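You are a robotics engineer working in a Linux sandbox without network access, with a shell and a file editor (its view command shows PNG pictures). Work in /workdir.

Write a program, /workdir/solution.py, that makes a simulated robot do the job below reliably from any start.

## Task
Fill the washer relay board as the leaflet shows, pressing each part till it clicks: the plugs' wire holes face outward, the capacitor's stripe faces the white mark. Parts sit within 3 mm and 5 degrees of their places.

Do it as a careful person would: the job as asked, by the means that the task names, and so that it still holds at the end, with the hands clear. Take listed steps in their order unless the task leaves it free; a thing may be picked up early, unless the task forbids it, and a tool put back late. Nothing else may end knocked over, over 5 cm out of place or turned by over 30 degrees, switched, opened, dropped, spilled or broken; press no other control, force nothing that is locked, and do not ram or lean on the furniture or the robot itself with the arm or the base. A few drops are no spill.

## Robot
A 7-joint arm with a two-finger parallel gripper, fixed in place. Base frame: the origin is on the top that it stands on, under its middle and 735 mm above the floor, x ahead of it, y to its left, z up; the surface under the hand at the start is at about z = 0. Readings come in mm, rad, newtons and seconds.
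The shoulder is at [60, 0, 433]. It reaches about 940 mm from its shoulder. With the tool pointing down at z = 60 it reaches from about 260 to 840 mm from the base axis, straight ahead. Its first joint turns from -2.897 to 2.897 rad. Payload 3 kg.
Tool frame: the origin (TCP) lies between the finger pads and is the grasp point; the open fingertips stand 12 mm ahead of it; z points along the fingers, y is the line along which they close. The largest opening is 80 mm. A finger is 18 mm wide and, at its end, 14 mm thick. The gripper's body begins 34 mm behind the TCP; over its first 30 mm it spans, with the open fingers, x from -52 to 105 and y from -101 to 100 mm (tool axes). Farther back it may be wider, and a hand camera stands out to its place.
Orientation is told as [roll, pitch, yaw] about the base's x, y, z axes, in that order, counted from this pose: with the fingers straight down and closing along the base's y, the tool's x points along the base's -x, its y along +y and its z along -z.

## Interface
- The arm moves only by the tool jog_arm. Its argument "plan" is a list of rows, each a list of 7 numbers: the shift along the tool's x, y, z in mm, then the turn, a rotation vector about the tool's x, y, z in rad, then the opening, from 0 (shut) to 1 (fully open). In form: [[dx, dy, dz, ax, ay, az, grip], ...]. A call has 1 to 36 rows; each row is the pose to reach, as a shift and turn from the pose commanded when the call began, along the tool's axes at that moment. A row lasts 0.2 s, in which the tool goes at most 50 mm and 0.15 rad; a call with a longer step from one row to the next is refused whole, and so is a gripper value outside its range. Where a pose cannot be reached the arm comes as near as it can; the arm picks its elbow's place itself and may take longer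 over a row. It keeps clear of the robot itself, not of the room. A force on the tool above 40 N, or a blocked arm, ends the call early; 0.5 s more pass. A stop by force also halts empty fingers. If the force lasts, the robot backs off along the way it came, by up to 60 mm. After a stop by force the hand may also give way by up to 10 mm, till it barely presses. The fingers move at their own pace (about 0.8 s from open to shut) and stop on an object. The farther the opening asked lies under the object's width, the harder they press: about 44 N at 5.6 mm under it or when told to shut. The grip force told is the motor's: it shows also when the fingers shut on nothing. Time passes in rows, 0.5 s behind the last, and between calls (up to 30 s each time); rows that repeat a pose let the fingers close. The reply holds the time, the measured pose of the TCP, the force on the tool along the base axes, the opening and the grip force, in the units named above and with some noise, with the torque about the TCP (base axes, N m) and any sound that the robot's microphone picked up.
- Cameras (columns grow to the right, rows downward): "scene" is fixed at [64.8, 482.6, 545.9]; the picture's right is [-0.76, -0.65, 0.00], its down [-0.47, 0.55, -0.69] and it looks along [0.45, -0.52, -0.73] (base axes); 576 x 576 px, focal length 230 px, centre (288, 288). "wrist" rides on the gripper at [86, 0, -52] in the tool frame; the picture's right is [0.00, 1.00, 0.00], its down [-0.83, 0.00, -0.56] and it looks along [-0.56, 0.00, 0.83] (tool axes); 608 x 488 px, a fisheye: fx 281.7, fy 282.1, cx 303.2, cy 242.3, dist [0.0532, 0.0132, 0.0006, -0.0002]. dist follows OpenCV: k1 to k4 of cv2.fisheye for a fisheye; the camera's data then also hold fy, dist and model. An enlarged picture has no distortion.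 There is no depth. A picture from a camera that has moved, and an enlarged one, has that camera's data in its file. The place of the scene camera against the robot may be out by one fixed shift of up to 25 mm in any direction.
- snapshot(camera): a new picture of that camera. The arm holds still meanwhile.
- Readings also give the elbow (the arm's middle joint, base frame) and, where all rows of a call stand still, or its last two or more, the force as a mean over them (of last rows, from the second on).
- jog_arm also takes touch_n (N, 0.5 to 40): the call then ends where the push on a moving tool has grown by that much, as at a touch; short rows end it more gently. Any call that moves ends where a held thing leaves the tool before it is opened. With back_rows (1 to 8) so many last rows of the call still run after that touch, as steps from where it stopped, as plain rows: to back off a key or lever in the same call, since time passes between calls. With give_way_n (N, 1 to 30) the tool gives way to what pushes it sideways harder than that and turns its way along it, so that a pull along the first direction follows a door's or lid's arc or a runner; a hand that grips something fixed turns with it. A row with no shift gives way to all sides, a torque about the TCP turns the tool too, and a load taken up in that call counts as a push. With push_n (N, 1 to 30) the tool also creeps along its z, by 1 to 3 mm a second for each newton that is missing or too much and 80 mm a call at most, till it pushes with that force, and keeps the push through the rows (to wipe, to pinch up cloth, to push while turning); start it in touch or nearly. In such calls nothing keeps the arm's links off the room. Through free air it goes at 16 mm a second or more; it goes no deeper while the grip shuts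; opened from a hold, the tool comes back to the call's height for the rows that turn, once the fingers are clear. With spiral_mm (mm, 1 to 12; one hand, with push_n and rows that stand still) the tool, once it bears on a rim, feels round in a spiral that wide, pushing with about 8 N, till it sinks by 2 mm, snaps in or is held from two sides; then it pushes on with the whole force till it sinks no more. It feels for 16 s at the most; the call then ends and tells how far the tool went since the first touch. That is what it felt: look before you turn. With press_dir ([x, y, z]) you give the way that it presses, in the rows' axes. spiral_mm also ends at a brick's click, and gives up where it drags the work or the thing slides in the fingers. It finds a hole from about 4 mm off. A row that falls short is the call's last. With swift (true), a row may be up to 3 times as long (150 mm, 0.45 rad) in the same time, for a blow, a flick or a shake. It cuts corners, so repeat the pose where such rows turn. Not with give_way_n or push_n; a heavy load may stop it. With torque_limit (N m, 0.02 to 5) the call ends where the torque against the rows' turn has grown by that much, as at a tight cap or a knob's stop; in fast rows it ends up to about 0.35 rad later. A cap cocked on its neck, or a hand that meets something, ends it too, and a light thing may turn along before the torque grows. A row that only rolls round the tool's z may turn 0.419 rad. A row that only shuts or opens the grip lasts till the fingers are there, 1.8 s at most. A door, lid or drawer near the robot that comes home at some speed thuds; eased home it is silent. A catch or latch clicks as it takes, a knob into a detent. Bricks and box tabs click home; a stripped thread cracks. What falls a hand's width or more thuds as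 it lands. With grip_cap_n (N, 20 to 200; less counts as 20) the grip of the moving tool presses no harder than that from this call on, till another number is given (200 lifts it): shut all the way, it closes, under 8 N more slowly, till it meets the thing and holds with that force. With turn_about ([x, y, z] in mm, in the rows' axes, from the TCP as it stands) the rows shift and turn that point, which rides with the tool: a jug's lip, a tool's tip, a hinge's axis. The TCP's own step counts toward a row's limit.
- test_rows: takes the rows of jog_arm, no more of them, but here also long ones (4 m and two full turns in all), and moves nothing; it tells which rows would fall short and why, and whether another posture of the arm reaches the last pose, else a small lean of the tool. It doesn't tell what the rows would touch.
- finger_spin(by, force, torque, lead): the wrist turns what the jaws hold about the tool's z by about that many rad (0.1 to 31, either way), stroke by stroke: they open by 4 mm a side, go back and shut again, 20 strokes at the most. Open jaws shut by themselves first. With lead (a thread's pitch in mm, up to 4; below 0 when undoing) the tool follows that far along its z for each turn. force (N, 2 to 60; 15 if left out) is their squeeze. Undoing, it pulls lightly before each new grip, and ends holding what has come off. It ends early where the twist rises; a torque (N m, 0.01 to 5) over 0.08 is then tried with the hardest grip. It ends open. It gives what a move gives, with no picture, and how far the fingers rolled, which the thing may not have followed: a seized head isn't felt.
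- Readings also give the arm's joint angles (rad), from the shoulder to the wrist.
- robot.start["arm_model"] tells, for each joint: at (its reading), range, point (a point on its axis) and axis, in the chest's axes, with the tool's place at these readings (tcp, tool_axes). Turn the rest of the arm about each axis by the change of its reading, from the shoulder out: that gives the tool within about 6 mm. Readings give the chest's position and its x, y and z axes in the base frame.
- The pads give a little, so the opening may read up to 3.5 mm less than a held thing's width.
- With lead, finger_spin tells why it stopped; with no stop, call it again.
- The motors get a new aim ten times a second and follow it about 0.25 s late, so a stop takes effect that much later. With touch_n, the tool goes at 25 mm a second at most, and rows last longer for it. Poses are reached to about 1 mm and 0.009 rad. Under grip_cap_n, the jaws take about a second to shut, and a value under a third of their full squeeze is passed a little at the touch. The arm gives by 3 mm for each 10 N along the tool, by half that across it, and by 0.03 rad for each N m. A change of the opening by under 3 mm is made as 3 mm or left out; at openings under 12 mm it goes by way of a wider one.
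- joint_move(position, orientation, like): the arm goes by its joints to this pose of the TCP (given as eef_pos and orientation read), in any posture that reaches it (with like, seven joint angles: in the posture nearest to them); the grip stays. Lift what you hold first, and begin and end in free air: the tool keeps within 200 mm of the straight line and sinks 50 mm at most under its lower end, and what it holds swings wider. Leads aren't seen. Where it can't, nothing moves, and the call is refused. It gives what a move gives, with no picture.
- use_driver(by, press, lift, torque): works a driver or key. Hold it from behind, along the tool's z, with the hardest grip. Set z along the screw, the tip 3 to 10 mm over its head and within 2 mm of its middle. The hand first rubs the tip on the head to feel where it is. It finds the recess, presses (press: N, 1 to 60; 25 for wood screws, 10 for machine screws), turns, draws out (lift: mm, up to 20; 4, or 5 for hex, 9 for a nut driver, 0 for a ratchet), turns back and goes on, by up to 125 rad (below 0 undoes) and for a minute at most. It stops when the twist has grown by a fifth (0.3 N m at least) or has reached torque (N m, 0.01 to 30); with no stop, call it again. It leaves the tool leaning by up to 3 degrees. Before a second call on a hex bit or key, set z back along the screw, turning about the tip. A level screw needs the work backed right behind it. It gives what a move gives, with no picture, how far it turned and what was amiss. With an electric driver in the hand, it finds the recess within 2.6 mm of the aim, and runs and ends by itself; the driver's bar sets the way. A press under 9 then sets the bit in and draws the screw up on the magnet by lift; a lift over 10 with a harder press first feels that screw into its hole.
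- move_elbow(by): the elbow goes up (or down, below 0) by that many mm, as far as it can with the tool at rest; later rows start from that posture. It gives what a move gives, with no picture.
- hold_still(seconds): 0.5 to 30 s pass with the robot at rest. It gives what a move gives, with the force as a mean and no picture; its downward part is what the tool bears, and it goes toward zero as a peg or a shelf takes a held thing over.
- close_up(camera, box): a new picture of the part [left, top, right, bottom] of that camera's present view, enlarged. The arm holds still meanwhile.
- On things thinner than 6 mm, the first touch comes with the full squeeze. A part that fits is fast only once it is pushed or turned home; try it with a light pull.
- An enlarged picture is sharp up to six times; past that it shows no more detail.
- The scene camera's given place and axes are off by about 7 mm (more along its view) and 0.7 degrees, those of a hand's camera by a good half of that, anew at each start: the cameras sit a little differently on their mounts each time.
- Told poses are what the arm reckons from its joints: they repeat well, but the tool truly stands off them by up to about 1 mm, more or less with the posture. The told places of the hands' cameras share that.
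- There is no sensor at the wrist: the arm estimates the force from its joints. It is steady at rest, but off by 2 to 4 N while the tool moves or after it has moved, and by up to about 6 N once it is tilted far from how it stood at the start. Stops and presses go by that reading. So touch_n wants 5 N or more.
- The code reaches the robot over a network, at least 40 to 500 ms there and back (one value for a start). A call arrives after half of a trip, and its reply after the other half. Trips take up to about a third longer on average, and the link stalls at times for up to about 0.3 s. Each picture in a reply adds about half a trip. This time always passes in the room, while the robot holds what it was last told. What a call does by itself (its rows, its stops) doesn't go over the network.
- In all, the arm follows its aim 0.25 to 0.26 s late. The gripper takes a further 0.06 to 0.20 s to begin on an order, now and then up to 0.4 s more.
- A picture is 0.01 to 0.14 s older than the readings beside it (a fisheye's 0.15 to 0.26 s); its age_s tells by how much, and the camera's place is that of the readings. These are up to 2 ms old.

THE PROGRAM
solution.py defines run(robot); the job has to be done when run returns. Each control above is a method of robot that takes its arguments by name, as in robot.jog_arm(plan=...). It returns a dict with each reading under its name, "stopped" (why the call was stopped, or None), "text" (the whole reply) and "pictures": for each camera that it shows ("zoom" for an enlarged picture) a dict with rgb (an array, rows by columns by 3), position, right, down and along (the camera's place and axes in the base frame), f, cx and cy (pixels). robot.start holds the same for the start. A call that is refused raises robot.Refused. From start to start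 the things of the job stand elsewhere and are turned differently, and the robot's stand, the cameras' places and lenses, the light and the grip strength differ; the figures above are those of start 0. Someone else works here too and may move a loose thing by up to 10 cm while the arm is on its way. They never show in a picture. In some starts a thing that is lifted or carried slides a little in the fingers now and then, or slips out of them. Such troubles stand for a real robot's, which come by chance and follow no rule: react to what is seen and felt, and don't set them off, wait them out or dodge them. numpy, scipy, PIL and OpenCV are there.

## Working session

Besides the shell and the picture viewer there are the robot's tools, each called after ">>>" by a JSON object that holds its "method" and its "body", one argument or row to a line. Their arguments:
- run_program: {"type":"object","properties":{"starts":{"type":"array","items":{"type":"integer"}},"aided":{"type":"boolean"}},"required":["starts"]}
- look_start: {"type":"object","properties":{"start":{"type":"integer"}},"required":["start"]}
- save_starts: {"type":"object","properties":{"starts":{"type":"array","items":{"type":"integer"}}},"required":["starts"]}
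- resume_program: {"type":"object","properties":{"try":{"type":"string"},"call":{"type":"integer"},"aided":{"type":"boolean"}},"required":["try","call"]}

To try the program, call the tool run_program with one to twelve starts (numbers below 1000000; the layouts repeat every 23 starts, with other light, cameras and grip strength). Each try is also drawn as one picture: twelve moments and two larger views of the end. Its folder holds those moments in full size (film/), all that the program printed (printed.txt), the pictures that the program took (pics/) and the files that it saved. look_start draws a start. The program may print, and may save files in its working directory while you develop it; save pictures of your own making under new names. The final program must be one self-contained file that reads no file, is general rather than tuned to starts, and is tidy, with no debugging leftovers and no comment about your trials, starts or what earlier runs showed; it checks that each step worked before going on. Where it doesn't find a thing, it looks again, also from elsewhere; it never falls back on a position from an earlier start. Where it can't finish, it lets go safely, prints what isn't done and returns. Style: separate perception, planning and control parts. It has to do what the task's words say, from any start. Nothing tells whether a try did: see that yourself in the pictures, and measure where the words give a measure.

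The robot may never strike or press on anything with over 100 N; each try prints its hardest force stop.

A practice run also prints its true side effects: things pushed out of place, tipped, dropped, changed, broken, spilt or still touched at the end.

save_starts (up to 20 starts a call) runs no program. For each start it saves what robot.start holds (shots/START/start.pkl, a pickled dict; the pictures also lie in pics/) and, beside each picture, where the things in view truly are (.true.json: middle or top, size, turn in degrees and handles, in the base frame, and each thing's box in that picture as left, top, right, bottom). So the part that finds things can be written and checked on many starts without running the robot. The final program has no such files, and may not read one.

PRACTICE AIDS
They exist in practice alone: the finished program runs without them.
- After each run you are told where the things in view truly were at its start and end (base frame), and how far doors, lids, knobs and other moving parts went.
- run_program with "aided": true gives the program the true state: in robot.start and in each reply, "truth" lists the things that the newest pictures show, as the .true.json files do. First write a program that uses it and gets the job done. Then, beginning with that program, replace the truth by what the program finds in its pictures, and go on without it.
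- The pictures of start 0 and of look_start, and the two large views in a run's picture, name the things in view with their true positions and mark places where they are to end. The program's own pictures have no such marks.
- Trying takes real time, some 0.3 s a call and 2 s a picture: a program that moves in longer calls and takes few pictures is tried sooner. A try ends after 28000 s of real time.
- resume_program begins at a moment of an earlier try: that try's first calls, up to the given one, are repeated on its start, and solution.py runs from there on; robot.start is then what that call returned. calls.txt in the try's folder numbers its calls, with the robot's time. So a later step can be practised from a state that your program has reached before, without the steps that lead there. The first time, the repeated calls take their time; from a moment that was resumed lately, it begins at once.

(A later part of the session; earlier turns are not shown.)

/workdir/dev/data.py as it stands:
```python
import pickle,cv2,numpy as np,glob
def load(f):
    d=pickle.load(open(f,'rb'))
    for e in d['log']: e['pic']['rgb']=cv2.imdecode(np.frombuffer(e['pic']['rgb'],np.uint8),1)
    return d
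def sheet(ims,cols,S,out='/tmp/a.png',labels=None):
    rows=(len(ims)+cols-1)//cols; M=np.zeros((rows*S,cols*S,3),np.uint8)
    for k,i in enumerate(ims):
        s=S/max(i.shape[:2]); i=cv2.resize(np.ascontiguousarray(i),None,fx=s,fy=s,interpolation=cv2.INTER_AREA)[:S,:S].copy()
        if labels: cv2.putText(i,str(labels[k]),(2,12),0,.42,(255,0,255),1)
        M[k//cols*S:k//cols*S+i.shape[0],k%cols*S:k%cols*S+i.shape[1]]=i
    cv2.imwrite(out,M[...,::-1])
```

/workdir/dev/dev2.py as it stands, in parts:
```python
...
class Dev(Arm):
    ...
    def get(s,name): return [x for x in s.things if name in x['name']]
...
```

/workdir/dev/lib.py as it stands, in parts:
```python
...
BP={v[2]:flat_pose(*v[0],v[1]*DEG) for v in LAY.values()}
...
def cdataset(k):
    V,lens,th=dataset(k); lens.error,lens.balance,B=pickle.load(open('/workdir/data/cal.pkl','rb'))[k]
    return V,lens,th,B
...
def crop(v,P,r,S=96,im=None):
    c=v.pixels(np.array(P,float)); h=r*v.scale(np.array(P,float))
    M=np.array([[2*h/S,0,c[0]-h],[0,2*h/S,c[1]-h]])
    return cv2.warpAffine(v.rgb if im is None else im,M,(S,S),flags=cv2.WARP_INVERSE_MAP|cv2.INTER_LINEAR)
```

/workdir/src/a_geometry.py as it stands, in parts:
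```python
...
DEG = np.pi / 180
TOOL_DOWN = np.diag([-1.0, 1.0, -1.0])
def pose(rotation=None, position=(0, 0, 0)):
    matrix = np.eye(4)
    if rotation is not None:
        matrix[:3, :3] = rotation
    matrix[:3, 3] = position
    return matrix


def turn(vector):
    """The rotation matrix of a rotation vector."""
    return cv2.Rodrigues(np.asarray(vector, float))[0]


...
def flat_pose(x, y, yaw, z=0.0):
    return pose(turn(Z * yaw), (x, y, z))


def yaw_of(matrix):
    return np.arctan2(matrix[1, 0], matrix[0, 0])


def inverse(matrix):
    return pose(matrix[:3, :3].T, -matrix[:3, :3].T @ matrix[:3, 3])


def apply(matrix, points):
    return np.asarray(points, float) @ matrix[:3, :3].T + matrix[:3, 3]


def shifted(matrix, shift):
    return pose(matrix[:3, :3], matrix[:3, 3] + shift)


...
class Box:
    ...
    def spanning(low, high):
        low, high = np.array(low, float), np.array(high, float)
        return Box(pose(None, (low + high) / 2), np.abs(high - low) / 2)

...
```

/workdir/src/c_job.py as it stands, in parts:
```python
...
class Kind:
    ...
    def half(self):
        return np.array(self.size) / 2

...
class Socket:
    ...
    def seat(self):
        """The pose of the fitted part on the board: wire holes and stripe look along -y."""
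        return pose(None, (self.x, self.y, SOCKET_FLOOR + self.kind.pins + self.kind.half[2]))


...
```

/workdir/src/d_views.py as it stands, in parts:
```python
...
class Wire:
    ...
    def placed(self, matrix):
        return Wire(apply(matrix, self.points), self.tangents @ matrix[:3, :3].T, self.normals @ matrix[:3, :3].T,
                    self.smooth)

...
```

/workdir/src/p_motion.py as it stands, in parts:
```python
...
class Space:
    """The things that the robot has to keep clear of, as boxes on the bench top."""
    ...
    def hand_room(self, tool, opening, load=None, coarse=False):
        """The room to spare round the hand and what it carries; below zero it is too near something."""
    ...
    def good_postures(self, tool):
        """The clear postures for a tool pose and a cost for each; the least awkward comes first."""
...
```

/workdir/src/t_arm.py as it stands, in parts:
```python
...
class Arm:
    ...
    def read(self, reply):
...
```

```bash
cd /workdir && cat dev/lib.py dev/dev2.py dev/layouts.py dev/run_collect.py dev/t_locate.py dev/exp1.py dev/exp2.py dev/t_board.py; cat tab2.py
```

```text
import sys,glob,time,pickle; sys.path.insert(0,'/workdir/dev')
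from data import load,sheet
for _f in sorted(glob.glob('/workdir/src/*.py')): exec(compile(open(_f).read(),_f,'exec'))
exec(open('/workdir/dev/layouts.py').read())
BP={v[2]:flat_pose(*v[0],v[1]*DEG) for v in LAY.values()}
np.set_printoptions(precision=3,suppress=True,linewidth=170)
def dataset(k):
    d=load(f'/workdir/data/{k}.pkl'); lens=Lens(); V={}
    for e in d['log']:
        if e['tag']=='scene0': continue
        v=View(e['pic'],lens,e['tool'],e['open']); v.P=e['P']; v.true_tool=e['tool']; V.setdefault(e['tag'],[]).append(v)
    return V,lens,d['things']
def draw(view,pts,col=(255,0,255),im=None,up=1):
    im=cv2.resize(view.rgb,None,fx=up,fy=up,interpolation=cv2.INTER_CUBIC) if im is None else im
    for p in view.pixels(pts): 
        q=np.round((p+.5)*up-.5).astype(int)
        if 0<=q[0]<im.shape[1] and 0<=q[1]<im.shape[0]: im[q[1],q[0]]=col; im[q[1],q[0]-1]=col; im[q[1]-1,q[0]]=col
    return im
def save(im,f='/tmp/a.png'): cv2.imwrite(f,np.ascontiguousarray(im[...,::-1]))
def cdataset(k):
    V,lens,th=dataset(k); lens.error,lens.balance,B=pickle.load(open('/workdir/data/cal.pkl','rb'))[k]
    return V,lens,th,B
NAMES={'small transformer':TRANSFORMER,'can capacitor':CAPACITOR,'heat sink':HEAT_SINK,'heater relay':HEATER_RELAY,'cube relay':CUBE_RELAY,'round buzzer':BUZZER,'fuse carrier':FUSE,'red terminal plug':RED_PLUG,'white terminal plug':WHITE_PLUG,'blue terminal plug':BLUE_PLUG}
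def crop(v,P,r,S=96,im=None):
    c=v.pixels(np.array(P,float)); h=r*v.scale(np.array(P,float))
    M=np.array([[2*h/S,0,c[0]-h],[0,2*h/S,c[1]-h]])
    return cv2.warpAffine(v.rgb if im is None else im,M,(S,S),flags=cv2.WARP_INVERSE_MAP|cv2.INTER_LINEAR)

import pickle
def viewing_pose(target, azimuth, elevation, distance, off_axis=0.0):
    along = np.array([np.cos(azimuth) * np.cos(elevation), np.sin(azimuth) * np.cos(elevation), -np.sin(elevation)])
    right = np.array([-np.sin(azimuth), np.cos(azimuth), 0])
    axes = np.column_stack([right, np.cross(along, right), along]) @ turn(X * off_axis)
    return pose(axes, target - along * distance) @ inverse(CAMERA_MOUNT)
class Proxy:
    def __init__(s,r,note): s.r=r; s.note=note; s.start=note(r.start); s.Refused=r.Refused
    def __getattr__(s,n): return lambda **k: s.note(getattr(s.r,n)(**k))
class Dev(Arm):
    def __init__(s,robot):
        s.things=[]; super().__init__(Proxy(robot,s.note)); s.S=Space([]); s.load=None
    def note(s,r):
        t=r.get('truth',[]); t=t['things'] if isinstance(t,dict) else t
        for x in t:
            s.things=[y for y in s.things if not(y['name']==x['name'] and (x['name']!='cube relay' or np.linalg.norm(np.subtract(y['centre'],x['centre']))<8))]+[x]
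        return r
    def show(s,tag):
        r=s.reply; E=inverse(s.aim)@s.tool
        print(tag,r['t'],r['eef_pos'],'err',E[:3,3].round(1),(turn_vector(E[:3,:3])*57.3).round(1),'F',s.force.round(1),'T',r['torque'],'w',r['gripper_width'],r['grasp_force'],(s.stopped or '')[:150],s.heard)
    def rows(s,tools,**o):
        ok=super().rows(tools,**o); s.show('rows'); return ok
    def travel(s,tools,margin=5,w=None):
        opts=[]; w=w or s.opening
        for T in tools:
            if s.S.hand_room(T,w,s.load)<margin: continue
            Q,c=s.S.good_postures(T)
            if len(Q):
                c=c+0.4*np.linalg.norm(Q-s.joints,axis=1); i=np.argmin(c); opts.append((c[i],Q[i],T))
        for c,q,T in sorted(opts,key=lambda o:o[0])[:4]:
            way=s.S.path(s.joints,q,w,s.load)
            if way is not None: s.follow(way); s.show('travel'); return T
        print('NO WAY',len(opts),tools[0][:3,3].round()); return None
    def get(s,name): return [x for x in s.things if name in x['name']]
    def tell(s,name):
        for x in s.get(name): print('   ',{k:x[k] for k in x if k not in('box','size')})
    def space(s):
        B=[]
        for x in s.things:
            n=x['name']
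            if 'leaflet' in n:
                F=flat_pose(*x['centre'][:2],x['yaw']*DEG)
                B+=[Box.spanning((-215,-100+z*0.5,0),(215,100,z+45)).placed(F) for z in range(0,260,45)]
            elif 'fixture' in n:
                F=flat_pose(*x['centre'][:2],x['yaw']*DEG); s.F=F
                B+=[Box.spanning((-335,-80,0),(335,80,9)).placed(F),Box.spanning((-109,-69,0),(109,69,27)).placed(F),Box.spanning((-900,390,0),(900,500,1500)).placed(F),Box.spanning((-900,-500,0),(-620,500,1500)).placed(F),Box.spanning((600,-300,0),(1200,500,260)).placed(F),
                    Box.spanning((380,-80,0),(600,120,80)).placed(F),Box.spanning((-600,-60,0),(-390,160,90)).placed(F)]
            elif 'size' in x and max(x['size'])<40:
                h=max(x['size'])*0.6; B.append(Box.spanning((x['centre'][0]-h,x['centre'][1]-h,0),(x['centre'][0]+h,x['centre'][1]+h,x['foot_top_z'][1])))
        s.S=Space(B)
    def begin(s):
        s.line(shifted(s.tool,Z*(390-s.tool[2,3])),step=45)
        s.S=Space([Box.spanning((-900,-900,0),(900,900,280))])
        s.travel([viewing_pose(np.array([270,0,0.]),0,90*DEG,520)])
        s.snapshot()
        c,y,_=[LAY[tuple(x['centre'][:2])] for x in s.things if tuple(x['centre'][:2]) in LAY][0]
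        if not s.get('fixture'): s.things.append(dict(name='relay fixture plate',centre=[*c,13],yaw=y))
        s.space()
SOCK=dict(T1=(-68,36),C1=(-20,38),HS=(24,38),K4=(73,38),K1=(-66,-2),K2=(-21,-2),K3=(24,-2),BZ=(72,-2),F=(-70,-42),R=(-24,-42),W=(20,-42),B=(69,-42))
def down(p,close_yaw,flip=False):
    return pose(turn(Z*(close_yaw-np.pi/2+(np.pi if flip else 0)))@TOOL_DOWN,p)
LAY={(393.0, 18.0): ([244.0, 81.0], -45.0, 0), (398.0, -52.0): ([244.0, 81.0], -45.0, 0), (313.0, 40.0): ([209, 117], -45, 1), (311.0, -55.0): ([209, 117], -45, 1), (220.0, -134.0): ([293.0, -32.0], -135.0, 2), (166.0, -145.0): ([293.0, -32.0], -135.0, 2), (381.0, 22.0): ([244.0, 81.0], -45.0, 3), (349.0, -40.0): ([244.0, 81.0], -45.0, 3), (372.0, -453.0): ([230, -115], -90, 4), (307.0, -334.0): ([230, -115], -90, 4), (249.0, -300.0): ([230, -115], -90, 5), (268.0, -243.0): ([230, -115], -90, 5), (460.0, -10.0): ([209.0, 117.0], -45.0, 6), (351.0, 65.0): ([209.0, 117.0], -45.0, 6), (278.0, -284.0): ([230.0, -115.0], -90.0, 7), (167.0, -294.0): ([230.0, -115.0], -90.0, 7), (153.0, -304.0): ([230.0, -115.0], -90.0, 8), (159.0, -266.0): ([230.0, -115.0], -90.0, 8), (198.0, -303.0): ([230.0, -115.0], -90.0, 9), (132.0, -295.0): ([230.0, -115.0], -90.0, 9), (330.0, -565.0): ([230.0, -215.0], -90.0, 10), (170.0, -399.0): ([230.0, -215.0], -90.0, 10), (275.0, -249.0): ([230.0, -115.0], -90.0, 11), (177.0, -287.0): ([230.0, -115.0], -90.0, 11), (163.0, -172.0): ([230.0, -15.0], -90.0, 12), (308.0, -289.0): ([230.0, -15.0], -90.0, 12), (261.0, -153.0): ([230, -15], -90, 13), (261.0, -187.0): ([230, -15], -90, 13), (285.0, -244.0): ([230.0, -115.0], -90.0, 14), (151.0, -265.0): ([230.0, -115.0], -90.0, 14), (309.0, -439.0): ([230.0, -215.0], -90.0, 15), (268.0, -353.0): ([230.0, -215.0], -90.0, 15), (308.0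, -543.0): ([230.0, -215.0], -90.0, 16), (324.0, -494.0): ([230.0, -215.0], -90.0, 16), (166.0, -307.0): ([230.0, -115.0], -90.0, 17), (260.0, -247.0): ([230.0, -115.0], -90.0, 17), (283.0, 242.0): ([230.0, 385.0], -90.0, 18), (158.0, 248.0): ([230.0, 385.0], -90.0, 18), (325.0, -445.0): ([230.0, -115.0], -90.0, 19), (237.0, -298.0): ([230.0, -115.0], -90.0, 19), (273.0, -81.0): ([230.0, 85.0], -90.0, 20), (167.0, -77.0): ([230.0, 85.0], -90.0, 20), (331.0, 81.0): ([173.0, 152.0], -45.0, 21), (253.0, 45.0): ([173.0, 152.0], -45.0, 21), (244.0, -3.0): ([230.0, 185.0], -90.0, 22), (168.0, 53.0): ([230.0, 185.0], -90.0, 22)}
def run(robot):
    d=Dev(robot); d.begin()
    d.space(); F=d.F
    b=d.get('washer')[0]; d.zoom(np.array(b['centre'],float),150,'over_board')
    for u in (250,-250):
        P=apply(F,[u,130,0])
        d.travel([viewing_pose(P,yaw_of(F)-np.pi/2+a*DEG,e*DEG,520,5*DEG) for a in (0,-30,30) for e in (90,100)]); d.snap('wrist','map'); d.space()
    az=np.arange(12)*30*DEG
    for u in (-290,290):
        P=apply(F,[u,-20,0])
        d.travel([viewing_pose(P,a,e*DEG,380,12*DEG) for a in az for e in (90,)]) is not None or d.travel([viewing_pose(P,a,e*DEG,400,6*DEG) for a in az for e in (75,)])
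        d.snap('wrist','station'); d.zoom(P,240,'wide'); d.space()
        for x in list(d.things):
            if 'size' in x and max(x['size'])<40 and (inverse(F)@[*x['centre'],1])[0]*u>0: d.zoom(np.array(x['centre'],float),30,'far:'+x['name'])
    P=apply(F,[0,0,27])
    for a0,e,dist in ((180,65,260),(100,55,240),(260,55,240),(0,85,250)):
        if d.travel([viewing_pose(P,yaw_of(F)+np.pi/2+(a0+da)*DEG,(e+de)*DEG,dist+dd,4*DEG) for da in (0,-15,15) for de in (0,8) for dd in (0,40)]) is not None: d.zoom(P,125,'board')
    for x in list(d.things):
        if 'size' in x and max(x['size'])<40:
            P=np.array(x['centre'],float); done=[]
            for k in range(2):
                A=[a for a in az+0.1*len(d.log) if all(abs(wrap(a-b))>1.3 for b in done)]
                T=d.travel([viewing_pose(P,a,45*DEG,175,-8*DEG) for a in A])
                if T is None: continue
                done.append(yaw_of(T)+np.pi); d.zoom(P,30,'near:'+x['name'])
    pickle.dump(dict(log=d.log,things=d.things),open('data.pkl','wb'))
exec(open('/workdir/dev/lib.py').read())
mode=sys.argv[1]; ks=[int(a) for a in sys.argv[2:]] or range(23)
rng=np.random.default_rng(0); R={}
for k in ks:
    V,lens,th,B=cdataset(k); t0=time.time(); out=[]
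    for t in th:
        if t['name'] not in NAMES: continue
        kind=NAMES[t['name']]; P=np.array(t['centre'],float)
        vs=[v for v in V.get(mode+':'+t['name'],[]) if np.linalg.norm(v.P-P)<6 and v.shows(P+grid((-8,8),(-8,8),[0])).mean()>.7 and v.rgb.std()>12 and not any(Box.spanning(*b).placed(B).hides(P[None],v.eye)[0] for b in [((-600,-60,0),(-385,160,125)),((390,-80,0),(600,120,70))])]
        if mode=='far': vs=vs[:1]
        if not vs: continue
        seed=P+np.r_[rng.uniform(-1,1,2)*(6 if mode=='far' else 2),0]
        T,sc=locate(kind,vs,seed,10 if mode=='far' else 4.4,B)
        tilt=np.degrees(np.arccos(abs(T[2,2]))); tt=min(t['tilt'],180-t['tilt']); e=T[:3,3]-P
        if kind is CUBE_RELAY: tilt=min((tilt,np.degrees(np.arccos(abs(T[2,0])))),key=lambda a:abs(a-tt))
        bad=np.abs(e).max()>3.3 or abs(tilt-tt)>8
        ims=[crop(v,P,26,150,draw(v,apply(T,visible_wire(part_wire(kind))(v,T).points))) for v in vs]
        out.append(dict(k=k,name=t['name'],T=T,score=sc,bad=bad,ims=ims,P=P,truth=t))
        if bad or sc<.55: print(k,t['name'],'err',e.round(1),'tilt',round(tilt),tt,'score',round(sc,2),'BAD' if bad else '')
    R[k]=out; print(k,len(out),round(time.time()-t0,1),flush=True) if k==ks[0] else 0
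pickle.dump(R,open(f'/tmp/loc_{mode}.pkl','wb'))
A=[o for k in R for o in R[k]]
for n in NAMES: print(n,np.percentile([o['score'] for o in A if o['name']==n] or [0],[0,10,50,90]).round(2))
L=[(i,f"{o['k']} {o['score']:.2f}{' BAD'*int(o['bad'])}") for o in A if o['bad'] or o['score']<.55 for i in o['ims']]
if L: sheet([l[0] for l in L],12,150,out=f'/tmp/{mode}.png',labels=[l[1] for l in L])
SOCK=dict(T1=(-68,36),C1=(-20,38),HS=(24,38),K4=(73,38),K1=(-66,-2),K2=(-21,-2),K3=(24,-2),BZ=(72,-2),F=(-70,-42),R=(-24,-42),W=(20,-42),B=(69,-42))
def down(p,close_yaw,flip=False):
    return pose(turn(Z*(close_yaw-np.pi/2+(np.pi if flip else 0)))@TOOL_DOWN,p)
def pick(d,p,yaw,width,h):
    d.open=width+14; d.grip(width+14)
    T=d.travel([down((p[0],p[1],h+45),yaw,f) for f in (0,1)])
    d.line(T,hold=2)
    d.line(shifted(T,-Z*45),step=12,hold=1); d.grip(0); d.open=0
    d.zoom(d.tool[:3,3],30,'held'); d.line(shifted(T,Z*10),step=20,w=0); d.zoom(d.tool[:3,3],30,'held')
def over(d,name,z,off=(0,0),flips=(0,1),dyaw=0):
    P=apply(d.F,[SOCK[name][0]+off[0],SOCK[name][1]+off[1],z+30]); d.open=30
    T=d.travel([down(P,yaw_of(d.F)+dyaw,f) for f in flips]); d.open=0
    T=shifted(T,-Z*30); d.line(T,step=12,hold=3); d.zoom(T[:3,3]-Z*15,30,'hover'); return T
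def run(robot):
    d=Dev(robot); d.begin(); d.space(); F=d.F
    # cube 1: centred, slow steps
    pick(d,(260,545),np.pi/2,19,9+20)
    T=over(d,'K1',27+20+3)
    for k in range(1,13):
        r=d.line(shifted(T,-Z*k),hold=2); print(r['text'][-200:] if k==1 else '')
        if r['force'][2]>28: break
    d.zoom(T[:3,3]-Z*25,30,'in'); d.grip(28); d.line(shifted(T,Z*25),hold=1); d.zoom(T[:3,3]-Z*20,30,'done')
    # cube 2: off by 1.5 mm
    pick(d,(260,610),np.pi/2,19,9+20)
    T=over(d,'K2',27+20+3,off=(1.2,1.2))
    d.line(shifted(T,-Z*12),step=1,touch_n=8)
    r=d.take(robot.jog_arm(plan=[[0,0,0,0,0,0,0]]*4,push_n=28,spiral_mm=4)); d.show('spiral'); print(r['text'])
    d.zoom(T[:3,3]-Z*25,30,'in'); d.grip(28); d.line(shifted(T,Z*25),hold=1); d.zoom(T[:3,3]-Z*20,30,'done')
    # heater: turned round, one stroke
    pick(d,(260,95),0,28,9+20)
    T=over(d,'K4',27+20+3)
    r=d.line(shifted(T,-Z*18),step=2,touch_n=30); print(r['text'])
    d.zoom(T[:3,3]-Z*25,30,'in')
    d.line(shifted(d.tool,Z*3),step=1,hold=2);d.line(shifted(d.tool,Z*3),step=1,hold=2); d.zoom(T[:3,3]-Z*25,100,'pulled'); d.line(shifted(T,-Z*18),step=2,touch_n=12)
    d.grip(37); d.line(shifted(T,Z*25),hold=1); d.zoom(T[:3,3]-Z*20,30,'done')
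    # heat sink: turned by 3 degrees, 0.8 mm off
    pick(d,(198,610),0,28,9+22)
    T=over(d,'HS',27+22+3,off=(0,.8),dyaw=3*DEG)
    r=d.line(shifted(T,-Z*18),step=2,touch_n=30); print(r['text'])
    d.zoom(T[:3,3]-Z*25,30,'in')
    d.grip(37); d.line(shifted(T,Z*25),hold=1); d.zoom(T[:3,3]-Z*20,30,'done')
    d.space(); d.travel([viewing_pose(apply(F,[0,0,27]),a*DEG,70*DEG,260) for a in (0,90,180,270)]); d.zoom(apply(F,[0,0,27]),125,'board'); print(d.things)
    pickle.dump(dict(log=d.log,things=d.things),open('data.pkl','wb'))
def run(robot):
    d=Dev(robot); d.begin(); F=d.F
    def look():
        d.close_up(apply(d.F,[0,0,27]),125); d.tell('fixture'); d.tell('washer'); d.space()
    def drag(u,v,move,**kw):
        d.grip(12); P=apply(d.F,[u,v,70])
        T=d.travel([down(P,yaw_of(d.F),0),down(P,yaw_of(d.F),1)]); 
        d.line(shifted(T,-Z*(70-33.7)),step=8,rest=1,touch_n=12); d.grip(0); d.close_up(d.tool[:3,3],40)
        T0=d.aim; n=3
        for k in range(1,n+1):
            d.line(shifted(T0,F[:3,:3]@np.array(move)*k/n),step=3,rest=2,**kw); d.close_up(d.tool[:3,3],60); d.tell('fixture')
        d.grip(12); d.line(shifted(d.aim,Z*60),step=15); look()
    drag(104.5,18,[0,30,0]); drag(-104.5,0,[0,30,0]); drag(104.5,18,[30,0,0]); drag(104.5,18,[0,-30,0],give_way_n=28)
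    print(d.things)
exec(open('/workdir/dev/lib.py').read())
CAL={}
for k in range(23):
    V,lens,th=dataset(k); t=time.time()
    g=spot_board(V['over'][0],np.array([270,0,0]),480)[0]; t1=time.time()-t
    e=inverse(BP[k])@g
    v=V['over_board'][0]; b,ag=fit_board(v,g); g2=level(v,b)
    views=[];boards=[];ags=[ag]
    for v in V['board']:
        b,a=fit_board(v,g2,reach=18,swing=0); ags.append(a)
        if a>.4: views.append(v); boards.append(b)
    lens.error,B,worst=calibrate(views,boards); e2=inverse(BP[k])@B
    lens.balance=colour_balance(views,B)
    print(k,e[:2,3].round(),round(yaw_of(e)/DEG),np.round(ags,2),'|',e2[:2,3].round(2),round(yaw_of(e2)/DEG,2),round(worst,2),lens.error[:3].round(1),lens.balance,round(t1,1),round(time.time()-t,1))
    CAL[k]=(lens.error,lens.balance,B)
pickle.dump(CAL,open('/workdir/data/cal.pkl','wb'))
import json,pickle,sys,glob,numpy as np
ab={'small transformer':'TR','can capacitor':'CAP','heat sink':'HS','heater relay':'HR','cube relay':'CR','round buzzer':'BZ','fuse carrier':'FU','red terminal plug':'RP','white terminal plug':'WP','blue terminal plug':'BP'}
for s in [int(a) for a in sys.argv[1:]]:
    d=pickle.load(open(f'shots/{s}/start.pkl','rb'))
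    t=json.load(open(f'shots/{s}/pics/000_scene.true.json'))['things']
    t2=json.load(open(f'shots/{s}/pics/000_wrist.true.json'))['things']
    for x in t2:
        if not any(y['name']==x['name'] and y['centre']==x['centre'] for y in t): t.append(x)
    print('== ',s,d['eef_pos'],d['chest position'][2],'scene',d['pictures']['scene']['position'], [(x['name'][6:13],x['centre'][:2],x['yaw']) for x in t if x['name'] in('washer relay board','relay board leaflet')])
    print('   ',' '.join('%s(%d,%d,z%d t%d)'%(ab[x['name']],x['centre'][0],x['centre'][1],x['foot_top_z'][0],x['tilt']) for x in t if x['name'] in ab))
    print('   ',set(x['name'] for x in t if x['name'] not in ab))
```

View /workdir/start0/pics/000_scene.png

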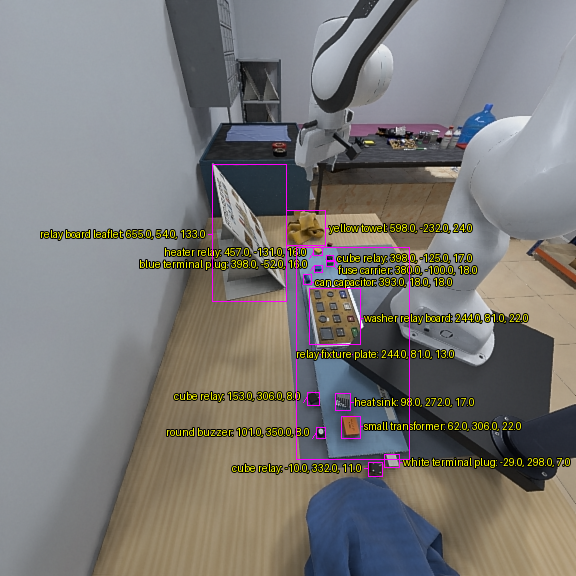

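```bash
cd /workdir && cat > dev/tab3.py <<'EOF'
exec(open('/workdir/dev/lib.py').read())
ab={'small transformer':'TR','can capacitor':'CAP','heat sink':'HS','heater relay':'HR','cube relay':'CR','round buzzer':'BZ','fuse carrier':'FU','red terminal plug':'RP','white terminal plug':'WP','blue terminal plug':'BP'}
TH={}
for k in range(23):
    d=load(f'/workdir/data/{k}.pkl'); th=d['things']; TH[k]=th
    B=BP[k]; print('==',k,B[:2,3],round(yaw_of(B)/DEG),'n',sum(t['name'] in ab for t in th))
    print('  ',' '.join('%s(%d,%d t%d)'%(ab[t['name']],*apply(inverse(B),t['centre'])[:2],t['tilt']) for t in th if t['name'] in ab))
pickle.dump(TH,open('/workdir/data/things.pkl','wb'))
print([t for t in TH[0] if t['name'] not in ab]); print(TH[0][3])
EOF
python3 dev/tab3.py
```

```text
== 0 [244.  81.] -45 n 12
   TR(-287,30 t0) CAP(149,60 t90) HS(-238,31 t90) HR(300,0 t90) CR(-223,94 t90) CR(-357,-2 t180) CR(254,-36 t90) BZ(-291,89 t0) FU(224,-31 t0) RP(350,-57 t90) WP(-346,-39 t90) BP(202,14 t90)
== 1 [209. 117.] -45 n 12
   TR(-267,33 t0) CAP(127,19 t90) HS(-352,-50 t113) HR(333,-38 t90) CR(-159,29 t0) CR(-224,29 t0) CR(248,-22 t90) BZ(-231,91 t0) FU(325,49 t90) RP(293,-9 t90) WP(-350,14 t90) BP(193,-49 t90)
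== 2 [293. -32.] -135 n 12
   TR(-280,2 t0) CAP(123,20 t90) HS(-332,26 t90) HR(329,-14 t90) CR(-223,79 t90) CR(-324,-10 t90) CR(234,44 t90) BZ(-160,-31 t0) FU(216,-41 t90) RP(297,27 t90) WP(-323,-47 t90) BP(169,-9 t90)
== 3 [244.  81.] -45 n 12
   TR(-356,21 t90) CAP(138,55 t90) HS(-287,-15 t90) HR(346,-38 t117) CR(-250,89 t113) CR(-225,30 t0) CR(260,72 t90) BZ(-289,104 t92) FU(242,6 t90) RP(289,-31 t0) WP(-349,-74 t90) BP(159,-11 t90)
== 4 [ 230. -115.] -90 n 12
   TR(-288,30 t0) CAP(338,142 t90) HS(-348,-65 t57) HR(394,-132 t90) CR(-225,39 t90) CR(-356,22 t90) CR(225,30 t0) BZ(-160,-32 t0) FU(215,-22 t90) RP(313,-37 t90) WP(-320,-17 t90) BP(219,77 t90)
== 5 [ 230. -115.] -90 n 12
   TR(-289,-17 t0) CAP(185,18 t90) HS(-225,-32 t0) HR(285,-60 t90) CR(-252,68 t90) CR(-253,24 t90) CR(259,50 t90) BZ(-160,-32 t0) FU(252,-8 t90) RP(331,33 t90) WP(-353,-38 t90) BP(128,38 t90)
== 6 [209. 117.] -45 n 12
   TR(-288,29 t0) CAP(267,87 t116) HS(-224,-32 t0) HR(305,2 t90) CR(-159,29 t0) CR(-224,29 t0) CR(299,53 t90) BZ(-277,88 t0) FU(251,-19 t90) RP(379,-104 t90) WP(-359,-87 t90) BP(137,63 t90)
== 7 [ 230. -115.] -90 n 12
   TR(-288,30 t0) CAP(169,48 t90) HS(-225,-32 t0) HR(290,30 t0) CR(-233,94 t76) CR(-225,30 t0) CR(256,-20 t90) BZ(-282,70 t0) FU(281,74 t90) RP(321,-9 t90) WP(-329,-37 t90) BP(179,-63 t90)
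== 8 [ 230. -115.] -90 n 12
   TR(-331,27 t0) CAP(189,-77 t90) HS(-288,9 t90) HR(340,30 t90) CR(-214,56 t90) CR(-346,-18 t105) CR(222,16 t90) BZ(-266,105 t92) FU(275,0 t90) RP(329,-24 t90) WP(-285,-32 t0) BP(151,-71 t90)
== 9 [ 230. -115.] -90 n 12
   TR(-334,20 t0) CAP(188,-32 t90) HS(-350,-52 t67) HR(290,30 t0) CR(-160,30 t0) CR(-279,0 t90) CR(270,73 t90) BZ(-230,69 t0) FU(242,-51 t90) RP(299,-21 t90) WP(-285,-32 t0) BP(180,-98 t0)
== 10 [ 230. -215.] -90 n 12
   TR(-288,30 t0) CAP(350,99 t90) HS(-314,-42 t90) HR(303,-9 t90) CR(-160,30 t0) CR(-224,30 t0) CR(257,-49 t90) BZ(-160,-32 t0) FU(225,-32 t0) RP(324,-49 t90) WP(-303,-8 t90) BP(184,-60 t90)
== 11 [ 230. -115.] -90 n 12
   TR(-288,30 t0) CAP(134,45 t90) HS(-225,-32 t0) HR(355,-169 t90) CR(-219,73 t90) CR(-225,30 t0) CR(248,23 t90) BZ(-160,-32 t0) FU(229,67 t90) RP(351,-49 t90) WP(-295,-18 t90) BP(172,-53 t90)
== 12 [230. -15.] -90 n 12
   BZ(-160,-32 t0) TR(-278,4 t0) CAP(157,-67 t90) HS(-341,10 t81) HR(293,-41 t90) CR(-219,103 t90) CR(-225,30 t0) CR(219,-59 t90) FU(217,-13 t90) RP(346,-33 t90) WP(-358,-162 t90) BP(274,78 t90)
== 13 [230. -15.] -90 n 12
   BZ(-210,126 t0) WP(-334,-23 t90) TR(-279,-3 t0) CAP(138,31 t90) HS(-225,-32 t0) HR(385,-197 t90) CR(-160,30 t0) CR(-225,30 t0) CR(301,73 t90) FU(219,32 t90) RP(316,-9 t90) BP(172,31 t90)
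== 14 [ 230. -115.] -90 n 12
   TR(-261,34 t0) CAP(129,55 t90) HS(-225,-32 t0) HR(307,6 t90) CR(-212,71 t90) CR(-349,-16 t90) CR(223,52 t90) BZ(-160,-32 t0) FU(232,15 t90) RP(347,-8 t90) WP(-354,27 t90) BP(150,-79 t90)
== 15 [ 230. -215.] -90 n 12
   TR(-288,30 t0) CAP(224,79 t90) HS(-342,-49 t112) HR(321,19 t90) CR(-160,30 t0) CR(-334,-8 t90) CR(250,20 t90) BZ(-283,93 t92) FU(233,-61 t90) RP(282,-5 t90) WP(-231,32 t90) BP(138,38 t90)
== 16 [ 230. -215.] -90 n 12
   TR(-288,30 t0) CAP(328,77 t90) HS(-225,-32 t0) HR(328,-19 t90) CR(-160,30 t0) CR(-327,-26 t90) CR(213,43 t90) BZ(-160,-32 t0) FU(272,36 t90) RP(306,35 t90) WP(-285,-32 t0) BP(279,93 t90)
== 17 [ 230. -115.] -90 n 12
   TR(-269,14 t0) CAP(192,-64 t90) HS(-325,-36 t90) HR(322,-54 t90) CR(-160,30 t0) CR(-225,30 t0) CR(237,13 t90) BZ(-249,100 t92) FU(240,-33 t90) RP(320,-16 t90) WP(-285,-32 t0) BP(132,30 t90)
== 18 [230. 385.] -90 n 12
   TR(-327,9 t0) CAP(143,52 t90) HS(-225,-32 t0) HR(290,29 t0) CR(-160,30 t0) CR(-225,30 t0) CR(206,63 t90) BZ(-330,106 t92) FU(271,-59 t90) RP(333,-7 t90) WP(-284,14 t90) BP(137,-72 t90)
== 19 [ 230. -115.] -90 n 12
   TR(-344,8 t22) CAP(330,95 t90) HS(-289,29 t90) HR(356,-33 t180) CR(-245,104 t0) CR(-225,30 t0) CR(284,64 t90) BZ(-206,63 t0) FU(243,-38 t90) RP(355,-76 t90) WP(-362,-36 t90) BP(183,6 t90)
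== 20 [230.  85.] -90 n 12
   TR(-346,-34 t30) CAP(166,43 t90) HS(-297,20 t90) HR(323,-61 t90) CR(-275,78 t90) CR(-225,30 t0) CR(312,62 t90) BZ(-160,-31 t0) FU(210,-25 t90) RP(366,31 t90) WP(-285,-31 t0) BP(162,-63 t90)
== 21 [173. 152.] -45 n 12
   TR(-287,30 t0) CAP(161,61 t90) HS(-330,-21 t90) HR(330,2 t90) CR(-284,69 t90) CR(-224,29 t0) CR(298,48 t90) BZ(-211,74 t0) FU(207,61 t90) RP(395,-70 t90) WP(-351,-115 t90) BP(132,-19 t90)
== 22 [230. 185.] -90 n 12
   TR(-264,20 t0) CAP(188,14 t90) HS(-225,-31 t0) HR(290,30 t0) CR(-314,73 t90) CR(-328,23 t90) CR(241,61 t90) BZ(-160,-31 t0) FU(271,-36 t90) RP(319,-12 t90) WP(-334,-16 t90) BP(132,-62 t90)
[{'name': 'insulating tape', 'centre': [841.0, -346.0, 235.0], 'size': [62.0, 62.0, 19.0], 'yaw': 45.0, 'tilt': 0, 'foot_top_z': [225.0, 244.0]}, {'name': 'blue t-shirt', 'centre': [-64.0, 454.0, 45.0], 'corners': [[-188.0, 444.0, 5.0], [-115.0, 339.0, 9.0], [59.0, 453.0, 68.0], [-59.0, 594.0, 15.0]], 'top_z': 134.0, 'own_corners': [[-103.0, 554.0, 2.0], [-94.0, 519.0, 2.0], [-160.0, 495.0, 31.0], [-150.0, 504.0, 4.0]], 'lies_open': 0.12, 'neck': [-37.0, 396.0, 77.0]}, {'name': 'washer relay board', 'centre': [244.0, 81.0, 22.0], 'size': [200.0, 120.0, 10.0], 'yaw': -45.0, 'tilt': 0, 'foot_top_z': [17.0, 27.0]}, {'name': 'relay fixture plate', 'centre': [244.0, 81.0, 13.0], 'size': [670.0, 160.0, 26.0], 'yaw': -45.0, 'tilt': 0, 'foot_top_z': [0.0, 26.0]}, {'name': 'relay board leaflet', 'centre': [655.0, 54.0, 133.0], 'size': [420.0, 193.0, 265.0], 'yaw': -33.0, 'tilt': 0, 'foot_top_z': [0.0, 265.0]}, {'name': 'yellow towel', 'centre': [598.0, -232.0, 24.0], 'corners': [[545.0, -123.0, 7.0], [502.0, -234.0, 14.0], [687.0, -344.0, 18.0], [727.0, -315.0, 13.0]], 'top_z': 76.0, 'own_corners': [[551.0, -160.0, 3.0], [655.0, -183.0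, 5.0], [727.0, -315.0, 13.0], [569.0, -170.0, 40.0]], 'lies_open': 0.24}]
{'name': 'can capacitor', 'centre': [393.0, 18.0, 18.0], 'size': [18.0, 18.0, 30.0], 'yaw': 61.0, 'tilt': 90, 'foot_top_z': [9.0, 27.0]}
```

```bash
cd /workdir && cat dev/data.py; cat > /tmp/hs.py <<'EOF'
exec(open('/workdir/dev/lib.py').read())
ims=[];labs=[]
for k in (0,2,3,4,5,8,10,12):
    V,lens,th,B=cdataset(k)
    t=[t for t in th if t['name']=='heat sink'][0]; P=np.array(t['centre'],float)
    for v in (V.get('far:heat sink',[])[:1]+V.get('near:heat sink',[]))[:3]:
        ims.append(crop(v,P,26,200)); labs.append(f"{k} t{t['tilt']}")
sheet(ims,6,200,out='/tmp/a.png',labels=labs)
EOF
python3 /tmp/hs.py; ls runs | head -40; ls runs/00[1-3]*/pics | head -40
```

```text
import pickle,cv2,numpy as np,glob
def load(f):
    d=pickle.load(open(f,'rb'))
    for e in d['log']: e['pic']['rgb']=cv2.imdecode(np.frombuffer(e['pic']['rgb'],np.uint8),1)
    return d
def sheet(ims,cols,S,out='/tmp/a.png',labels=None):
    rows=(len(ims)+cols-1)//cols; M=np.zeros((rows*S,cols*S,3),np.uint8)
    for k,i in enumerate(ims):
        s=S/max(i.shape[:2]); i=cv2.resize(np.ascontiguousarray(i),None,fx=s,fy=s,interpolation=cv2.INTER_AREA)[:S,:S].copy()
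        if labels: cv2.putText(i,str(labels[k]),(2,12),0,.42,(255,0,255),1)
        M[k//cols*S:k//cols*S+i.shape[0],k%cols*S:k%cols*S+i.shape[1]]=i
    cv2.imwrite(out,M[...,::-1])
002_start1
004_start22
005_start22
006_start21
007_start22
008_start22
009_start113
009_start114
010_start100
010_start101
010_start102
010_start92
010_start93
010_start94
010_start95
010_start96
010_start97
010_start98
010_start99
011_start103
011_start104
011_start105
011_start106
011_start107
011_start108
011_start109
011_start110
011_start111
011_start112
011_start113
012_start110
013_start100
014_start100
000_scene.json
000_scene.png
000_wrist.json
000_wrist.png
```

View /tmp/a.png

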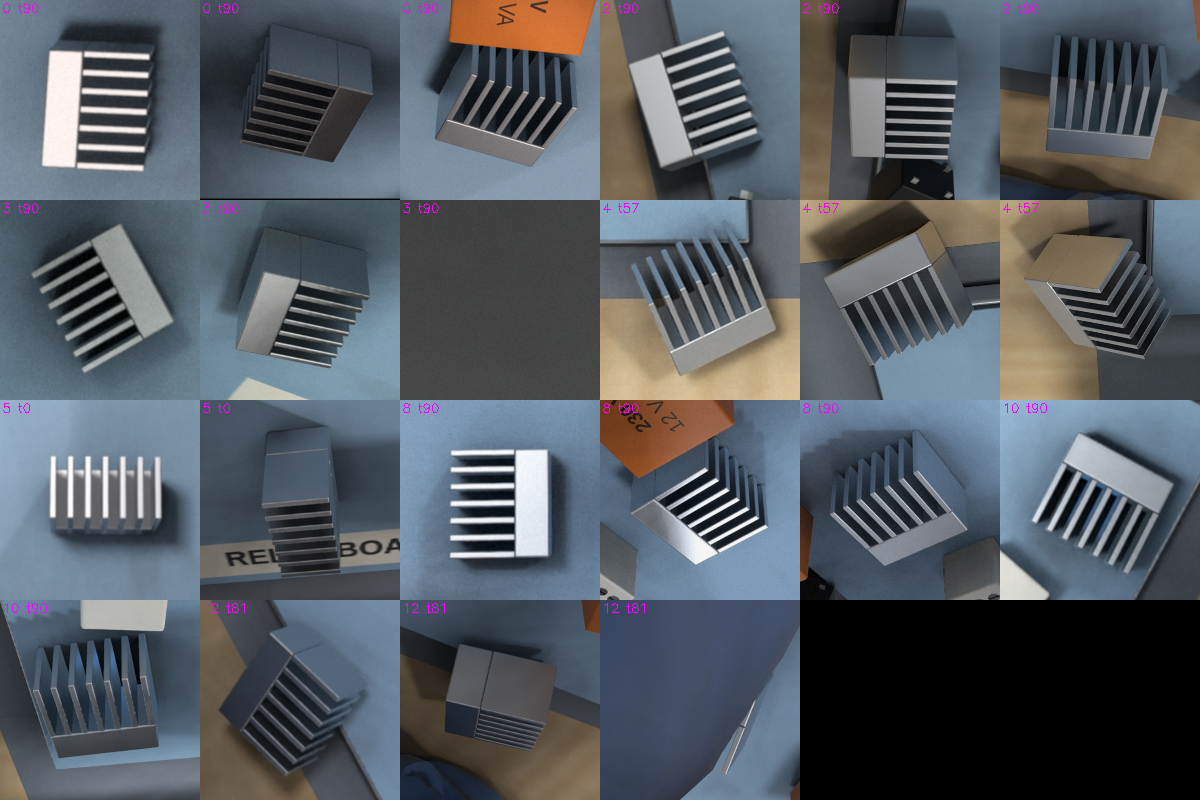

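```bash
cd /workdir && cat > /tmp/feas.py <<'EOF'
exec(open('/workdir/dev/lib.py').read())
def opts(S,B,s,tilts):
    out=[]
    for phi in range(4):
        for t in tilts:
            low=12*np.cos(t*DEG)+9*abs(np.sin(t*DEG))
            z=SOCKET_TOP+1.5+low
            z=max(z, s.seat[2,3]+s.kind.half[2]-6)
            T=B@pose(turn(Z*phi*np.pi/2)@TOOL_DOWN@turn(Y*t*DEG),(s.x,s.y,z))
            w=s.kind.size[1-phi%2]+6
            r=min(S.hand_room(shifted(T,Z*h),w) for h in (0,15,30))
            if r>0:
                Q,c=S.good_postures(T); Q2,c2=S.good_postures(shifted(T,Z*35))
                if len(Q) and len(Q2): out.append((abs(t),round(max(c[0],c2[0]),1),t))
    return sorted(out)
for y0 in (-15,-115,-215,385):
  for x in (230,250,265,290):
    B=flat_pose(x,y0,-np.pi/2); boxes=[PLATE.placed(B),Box.spanning((-109,-69,0),(109,69,27)).placed(B)]
    row=[]
    for s in SOCKETS:
        o=opts(Space(boxes),B,s,(0,-12,12,-22,22,-30,30,-38,38))
        row.append(f"{s.name}:{o[0][2]}/{o[0][1]}" if o else f"{s.name}:--")
        boxes.append(s.kind.box.placed(B@s.seat))
    print(y0,x,' '.join(row))
EOF
python3 /tmp/feas.py
```

```text
-15 230 C1:0/0.1 T1:0/0.0 K4:0/0.0 HS:0/0.0 K1:0/0.5 K2:0/0.6 K3:0/0.5 F1:-30/0.7 BZ:0/0.3 J3:-30/0.7 J2:-30/0.7 J1:-30/0.7
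-15 250 C1:0/0.0 T1:0/0.0 K4:0/0.0 HS:0/0.0 K1:0/0.1 K2:0/0.2 K3:0/0.1 F1:-12/0.0 BZ:0/0.0 J3:-12/0.0 J2:-12/0.0 J1:-12/0.1
-15 265 C1:0/0.0 T1:0/0.0 K4:0/0.0 HS:0/0.0 K1:0/0.0 K2:0/0.1 K3:0/0.0 F1:0/0.6 BZ:0/0.0 J3:0/0.5 J2:0/0.7 J1:0/0.8
-15 290 C1:0/0.0 T1:0/0.0 K4:0/0.0 HS:0/0.0 K1:0/0.0 K2:0/0.0 K3:0/0.0 F1:0/0.1 BZ:0/0.0 J3:0/0.1 J2:0/0.2 J1:0/0.2
-115 230 C1:0/0.0 T1:0/0.0 K4:0/0.0 HS:0/0.0 K1:0/0.5 K2:0/0.3 K3:0/0.0 F1:-30/0.7 BZ:0/0.0 J3:0/0.0 J2:22/0.1 J1:-30/0.8
-115 250 C1:0/0.0 T1:0/0.0 K4:0/0.0 HS:0/0.0 K1:0/0.1 K2:0/0.0 K3:0/0.0 F1:-12/0.0 BZ:0/0.0 J3:0/0.0 J2:-12/0.0 J1:-12/0.0
-115 265 C1:0/0.0 T1:0/0.0 K4:0/0.0 HS:0/0.0 K1:0/0.0 K2:0/0.0 K3:0/0.0 F1:0/0.7 BZ:0/0.0 J3:0/0.0 J2:0/0.1 J1:0/0.5
-115 290 C1:0/0.0 T1:0/0.0 K4:0/0.0 HS:0/0.0 K1:0/0.0 K2:0/0.0 K3:0/0.0 F1:0/0.1 BZ:0/0.0 J3:0/0.0 J2:0/0.0 J1:0/0.0
-215 230 C1:0/0.0 T1:0/0.0 K4:0/0.0 HS:0/0.0 K1:0/0.0 K2:0/0.0 K3:0/0.0 F1:22/0.1 BZ:0/0.0 J3:0/0.0 J2:0/0.0 J1:0/0.0
-215 250 C1:0/0.0 T1:0/0.0 K4:0/0.0 HS:0/0.0 K1:0/0.0 K2:0/0.0 K3:0/0.0 F1:-12/0.0 BZ:0/0.0 J3:0/0.0 J2:0/0.0 J1:0/0.0
-215 265 C1:0/0.0 T1:0/0.0 K4:0/0.0 HS:0/0.0 K1:0/0.0 K2:0/0.0 K3:0/0.0 F1:0/0.0 BZ:0/0.0 J3:0/0.0 J2:0/0.0 J1:0/0.0
-215 290 C1:0/0.0 T1:0/0.0 K4:0/0.0 HS:0/0.0 K1:0/0.0 K2:0/0.0 K3:0/0.0 F1:0/0.0 BZ:0/0.0 J3:0/0.0 J2:0/0.0 J1:0/0.0
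385 230 C1:0/0.0 T1:0/0.0 K4:0/0.0 HS:0/0.0 K1:0/0.0 K2:0/0.0 K3:0/0.0 F1:0/0.0 BZ:0/0.0 J3:0/0.0 J2:0/0.0 J1:0/0.0
385 250 C1:0/0.0 T1:0/0.0 K4:0/0.0 HS:0/0.0 K1:0/0.0 K2:0/0.0 K3:0/0.0 F1:0/0.0 BZ:0/0.0 J3:0/0.0 J2:0/0.0 J1:0/0.0
385 265 C1:0/0.0 T1:0/0.0 K4:0/0.0 HS:0/0.0 K1:0/0.0 K2:0/0.0 K3:0/0.0 F1:0/0.0 BZ:0/0.0 J3:0/0.0 J2:0/0.0 J1:0/0.0
385 290 C1:0/0.0 T1:0/0.0 K4:0/0.0 HS:0/0.0 K1:0/0.0 K2:0/0.0 K3:0/0.0 F1:0/0.0 BZ:0/0.0 J3:0/0.0 J2:0/0.0 J1:0/0.0
```

```bash
cd /workdir
cat > /tmp/w.py <<'EOF'
exec(open('/workdir/dev/lib.py').read())
V,lens,th,B=cdataset(20)
print([ (k,v[0].rgb.shape) for k,v in V.items()][:8])
sheet([V['wide'][0].rgb,V['wide'][1].rgb],2,600)
EOF
python3 /tmp/w.py; ls runs/004_start22/pics runs/005_start22/pics
```

```text
[('wrist0', (488, 608, 3)), ('over', (488, 608, 3)), ('over_board', (608, 608, 3)), ('map', (488, 608, 3)), ('station', (488, 608, 3)), ('wide', (608, 608, 3)), ('far:small transformer', (608, 608, 3)), ('far:heat sink', (608, 608, 3))]
runs/004_start22/pics:
000_scene.json
000_scene.png
000_wrist.json
000_wrist.png
002_wrist.json
002_wrist.png
003_zoom.json
003_zoom.png
004_zoom.json
004_zoom.png
005_zoom.json
005_zoom.png
006_zoom.json
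006_zoom.png
007_zoom.json
007_zoom.png
010_wrist.json
010_wrist.png
011_zoom.json
011_zoom.png
012_zoom.json
012_zoom.png
013_zoom.json
013_zoom.png
015_wrist.json
015_wrist.png
016_zoom.json
016_zoom.png
018_wrist.json
018_wrist.png
019_zoom.json
019_zoom.png
020_scene.json
020_scene.png

runs/005_start22/pics:
000_scene.json
000_scene.png
000_wrist.json
000_wrist.png
002_zoom.json
002_zoom.png
003_zoom.json
003_zoom.png
006_zoom.json
006_zoom.png
007_zoom.json
007_zoom.png
010_zoom.json
010_zoom.png
011_zoom.json
011_zoom.png
013_zoom.json
013_zoom.png
014_zoom.json
014_zoom.png
018_zoom.json
018_zoom.png
020_zoom.json
020_zoom.png
```

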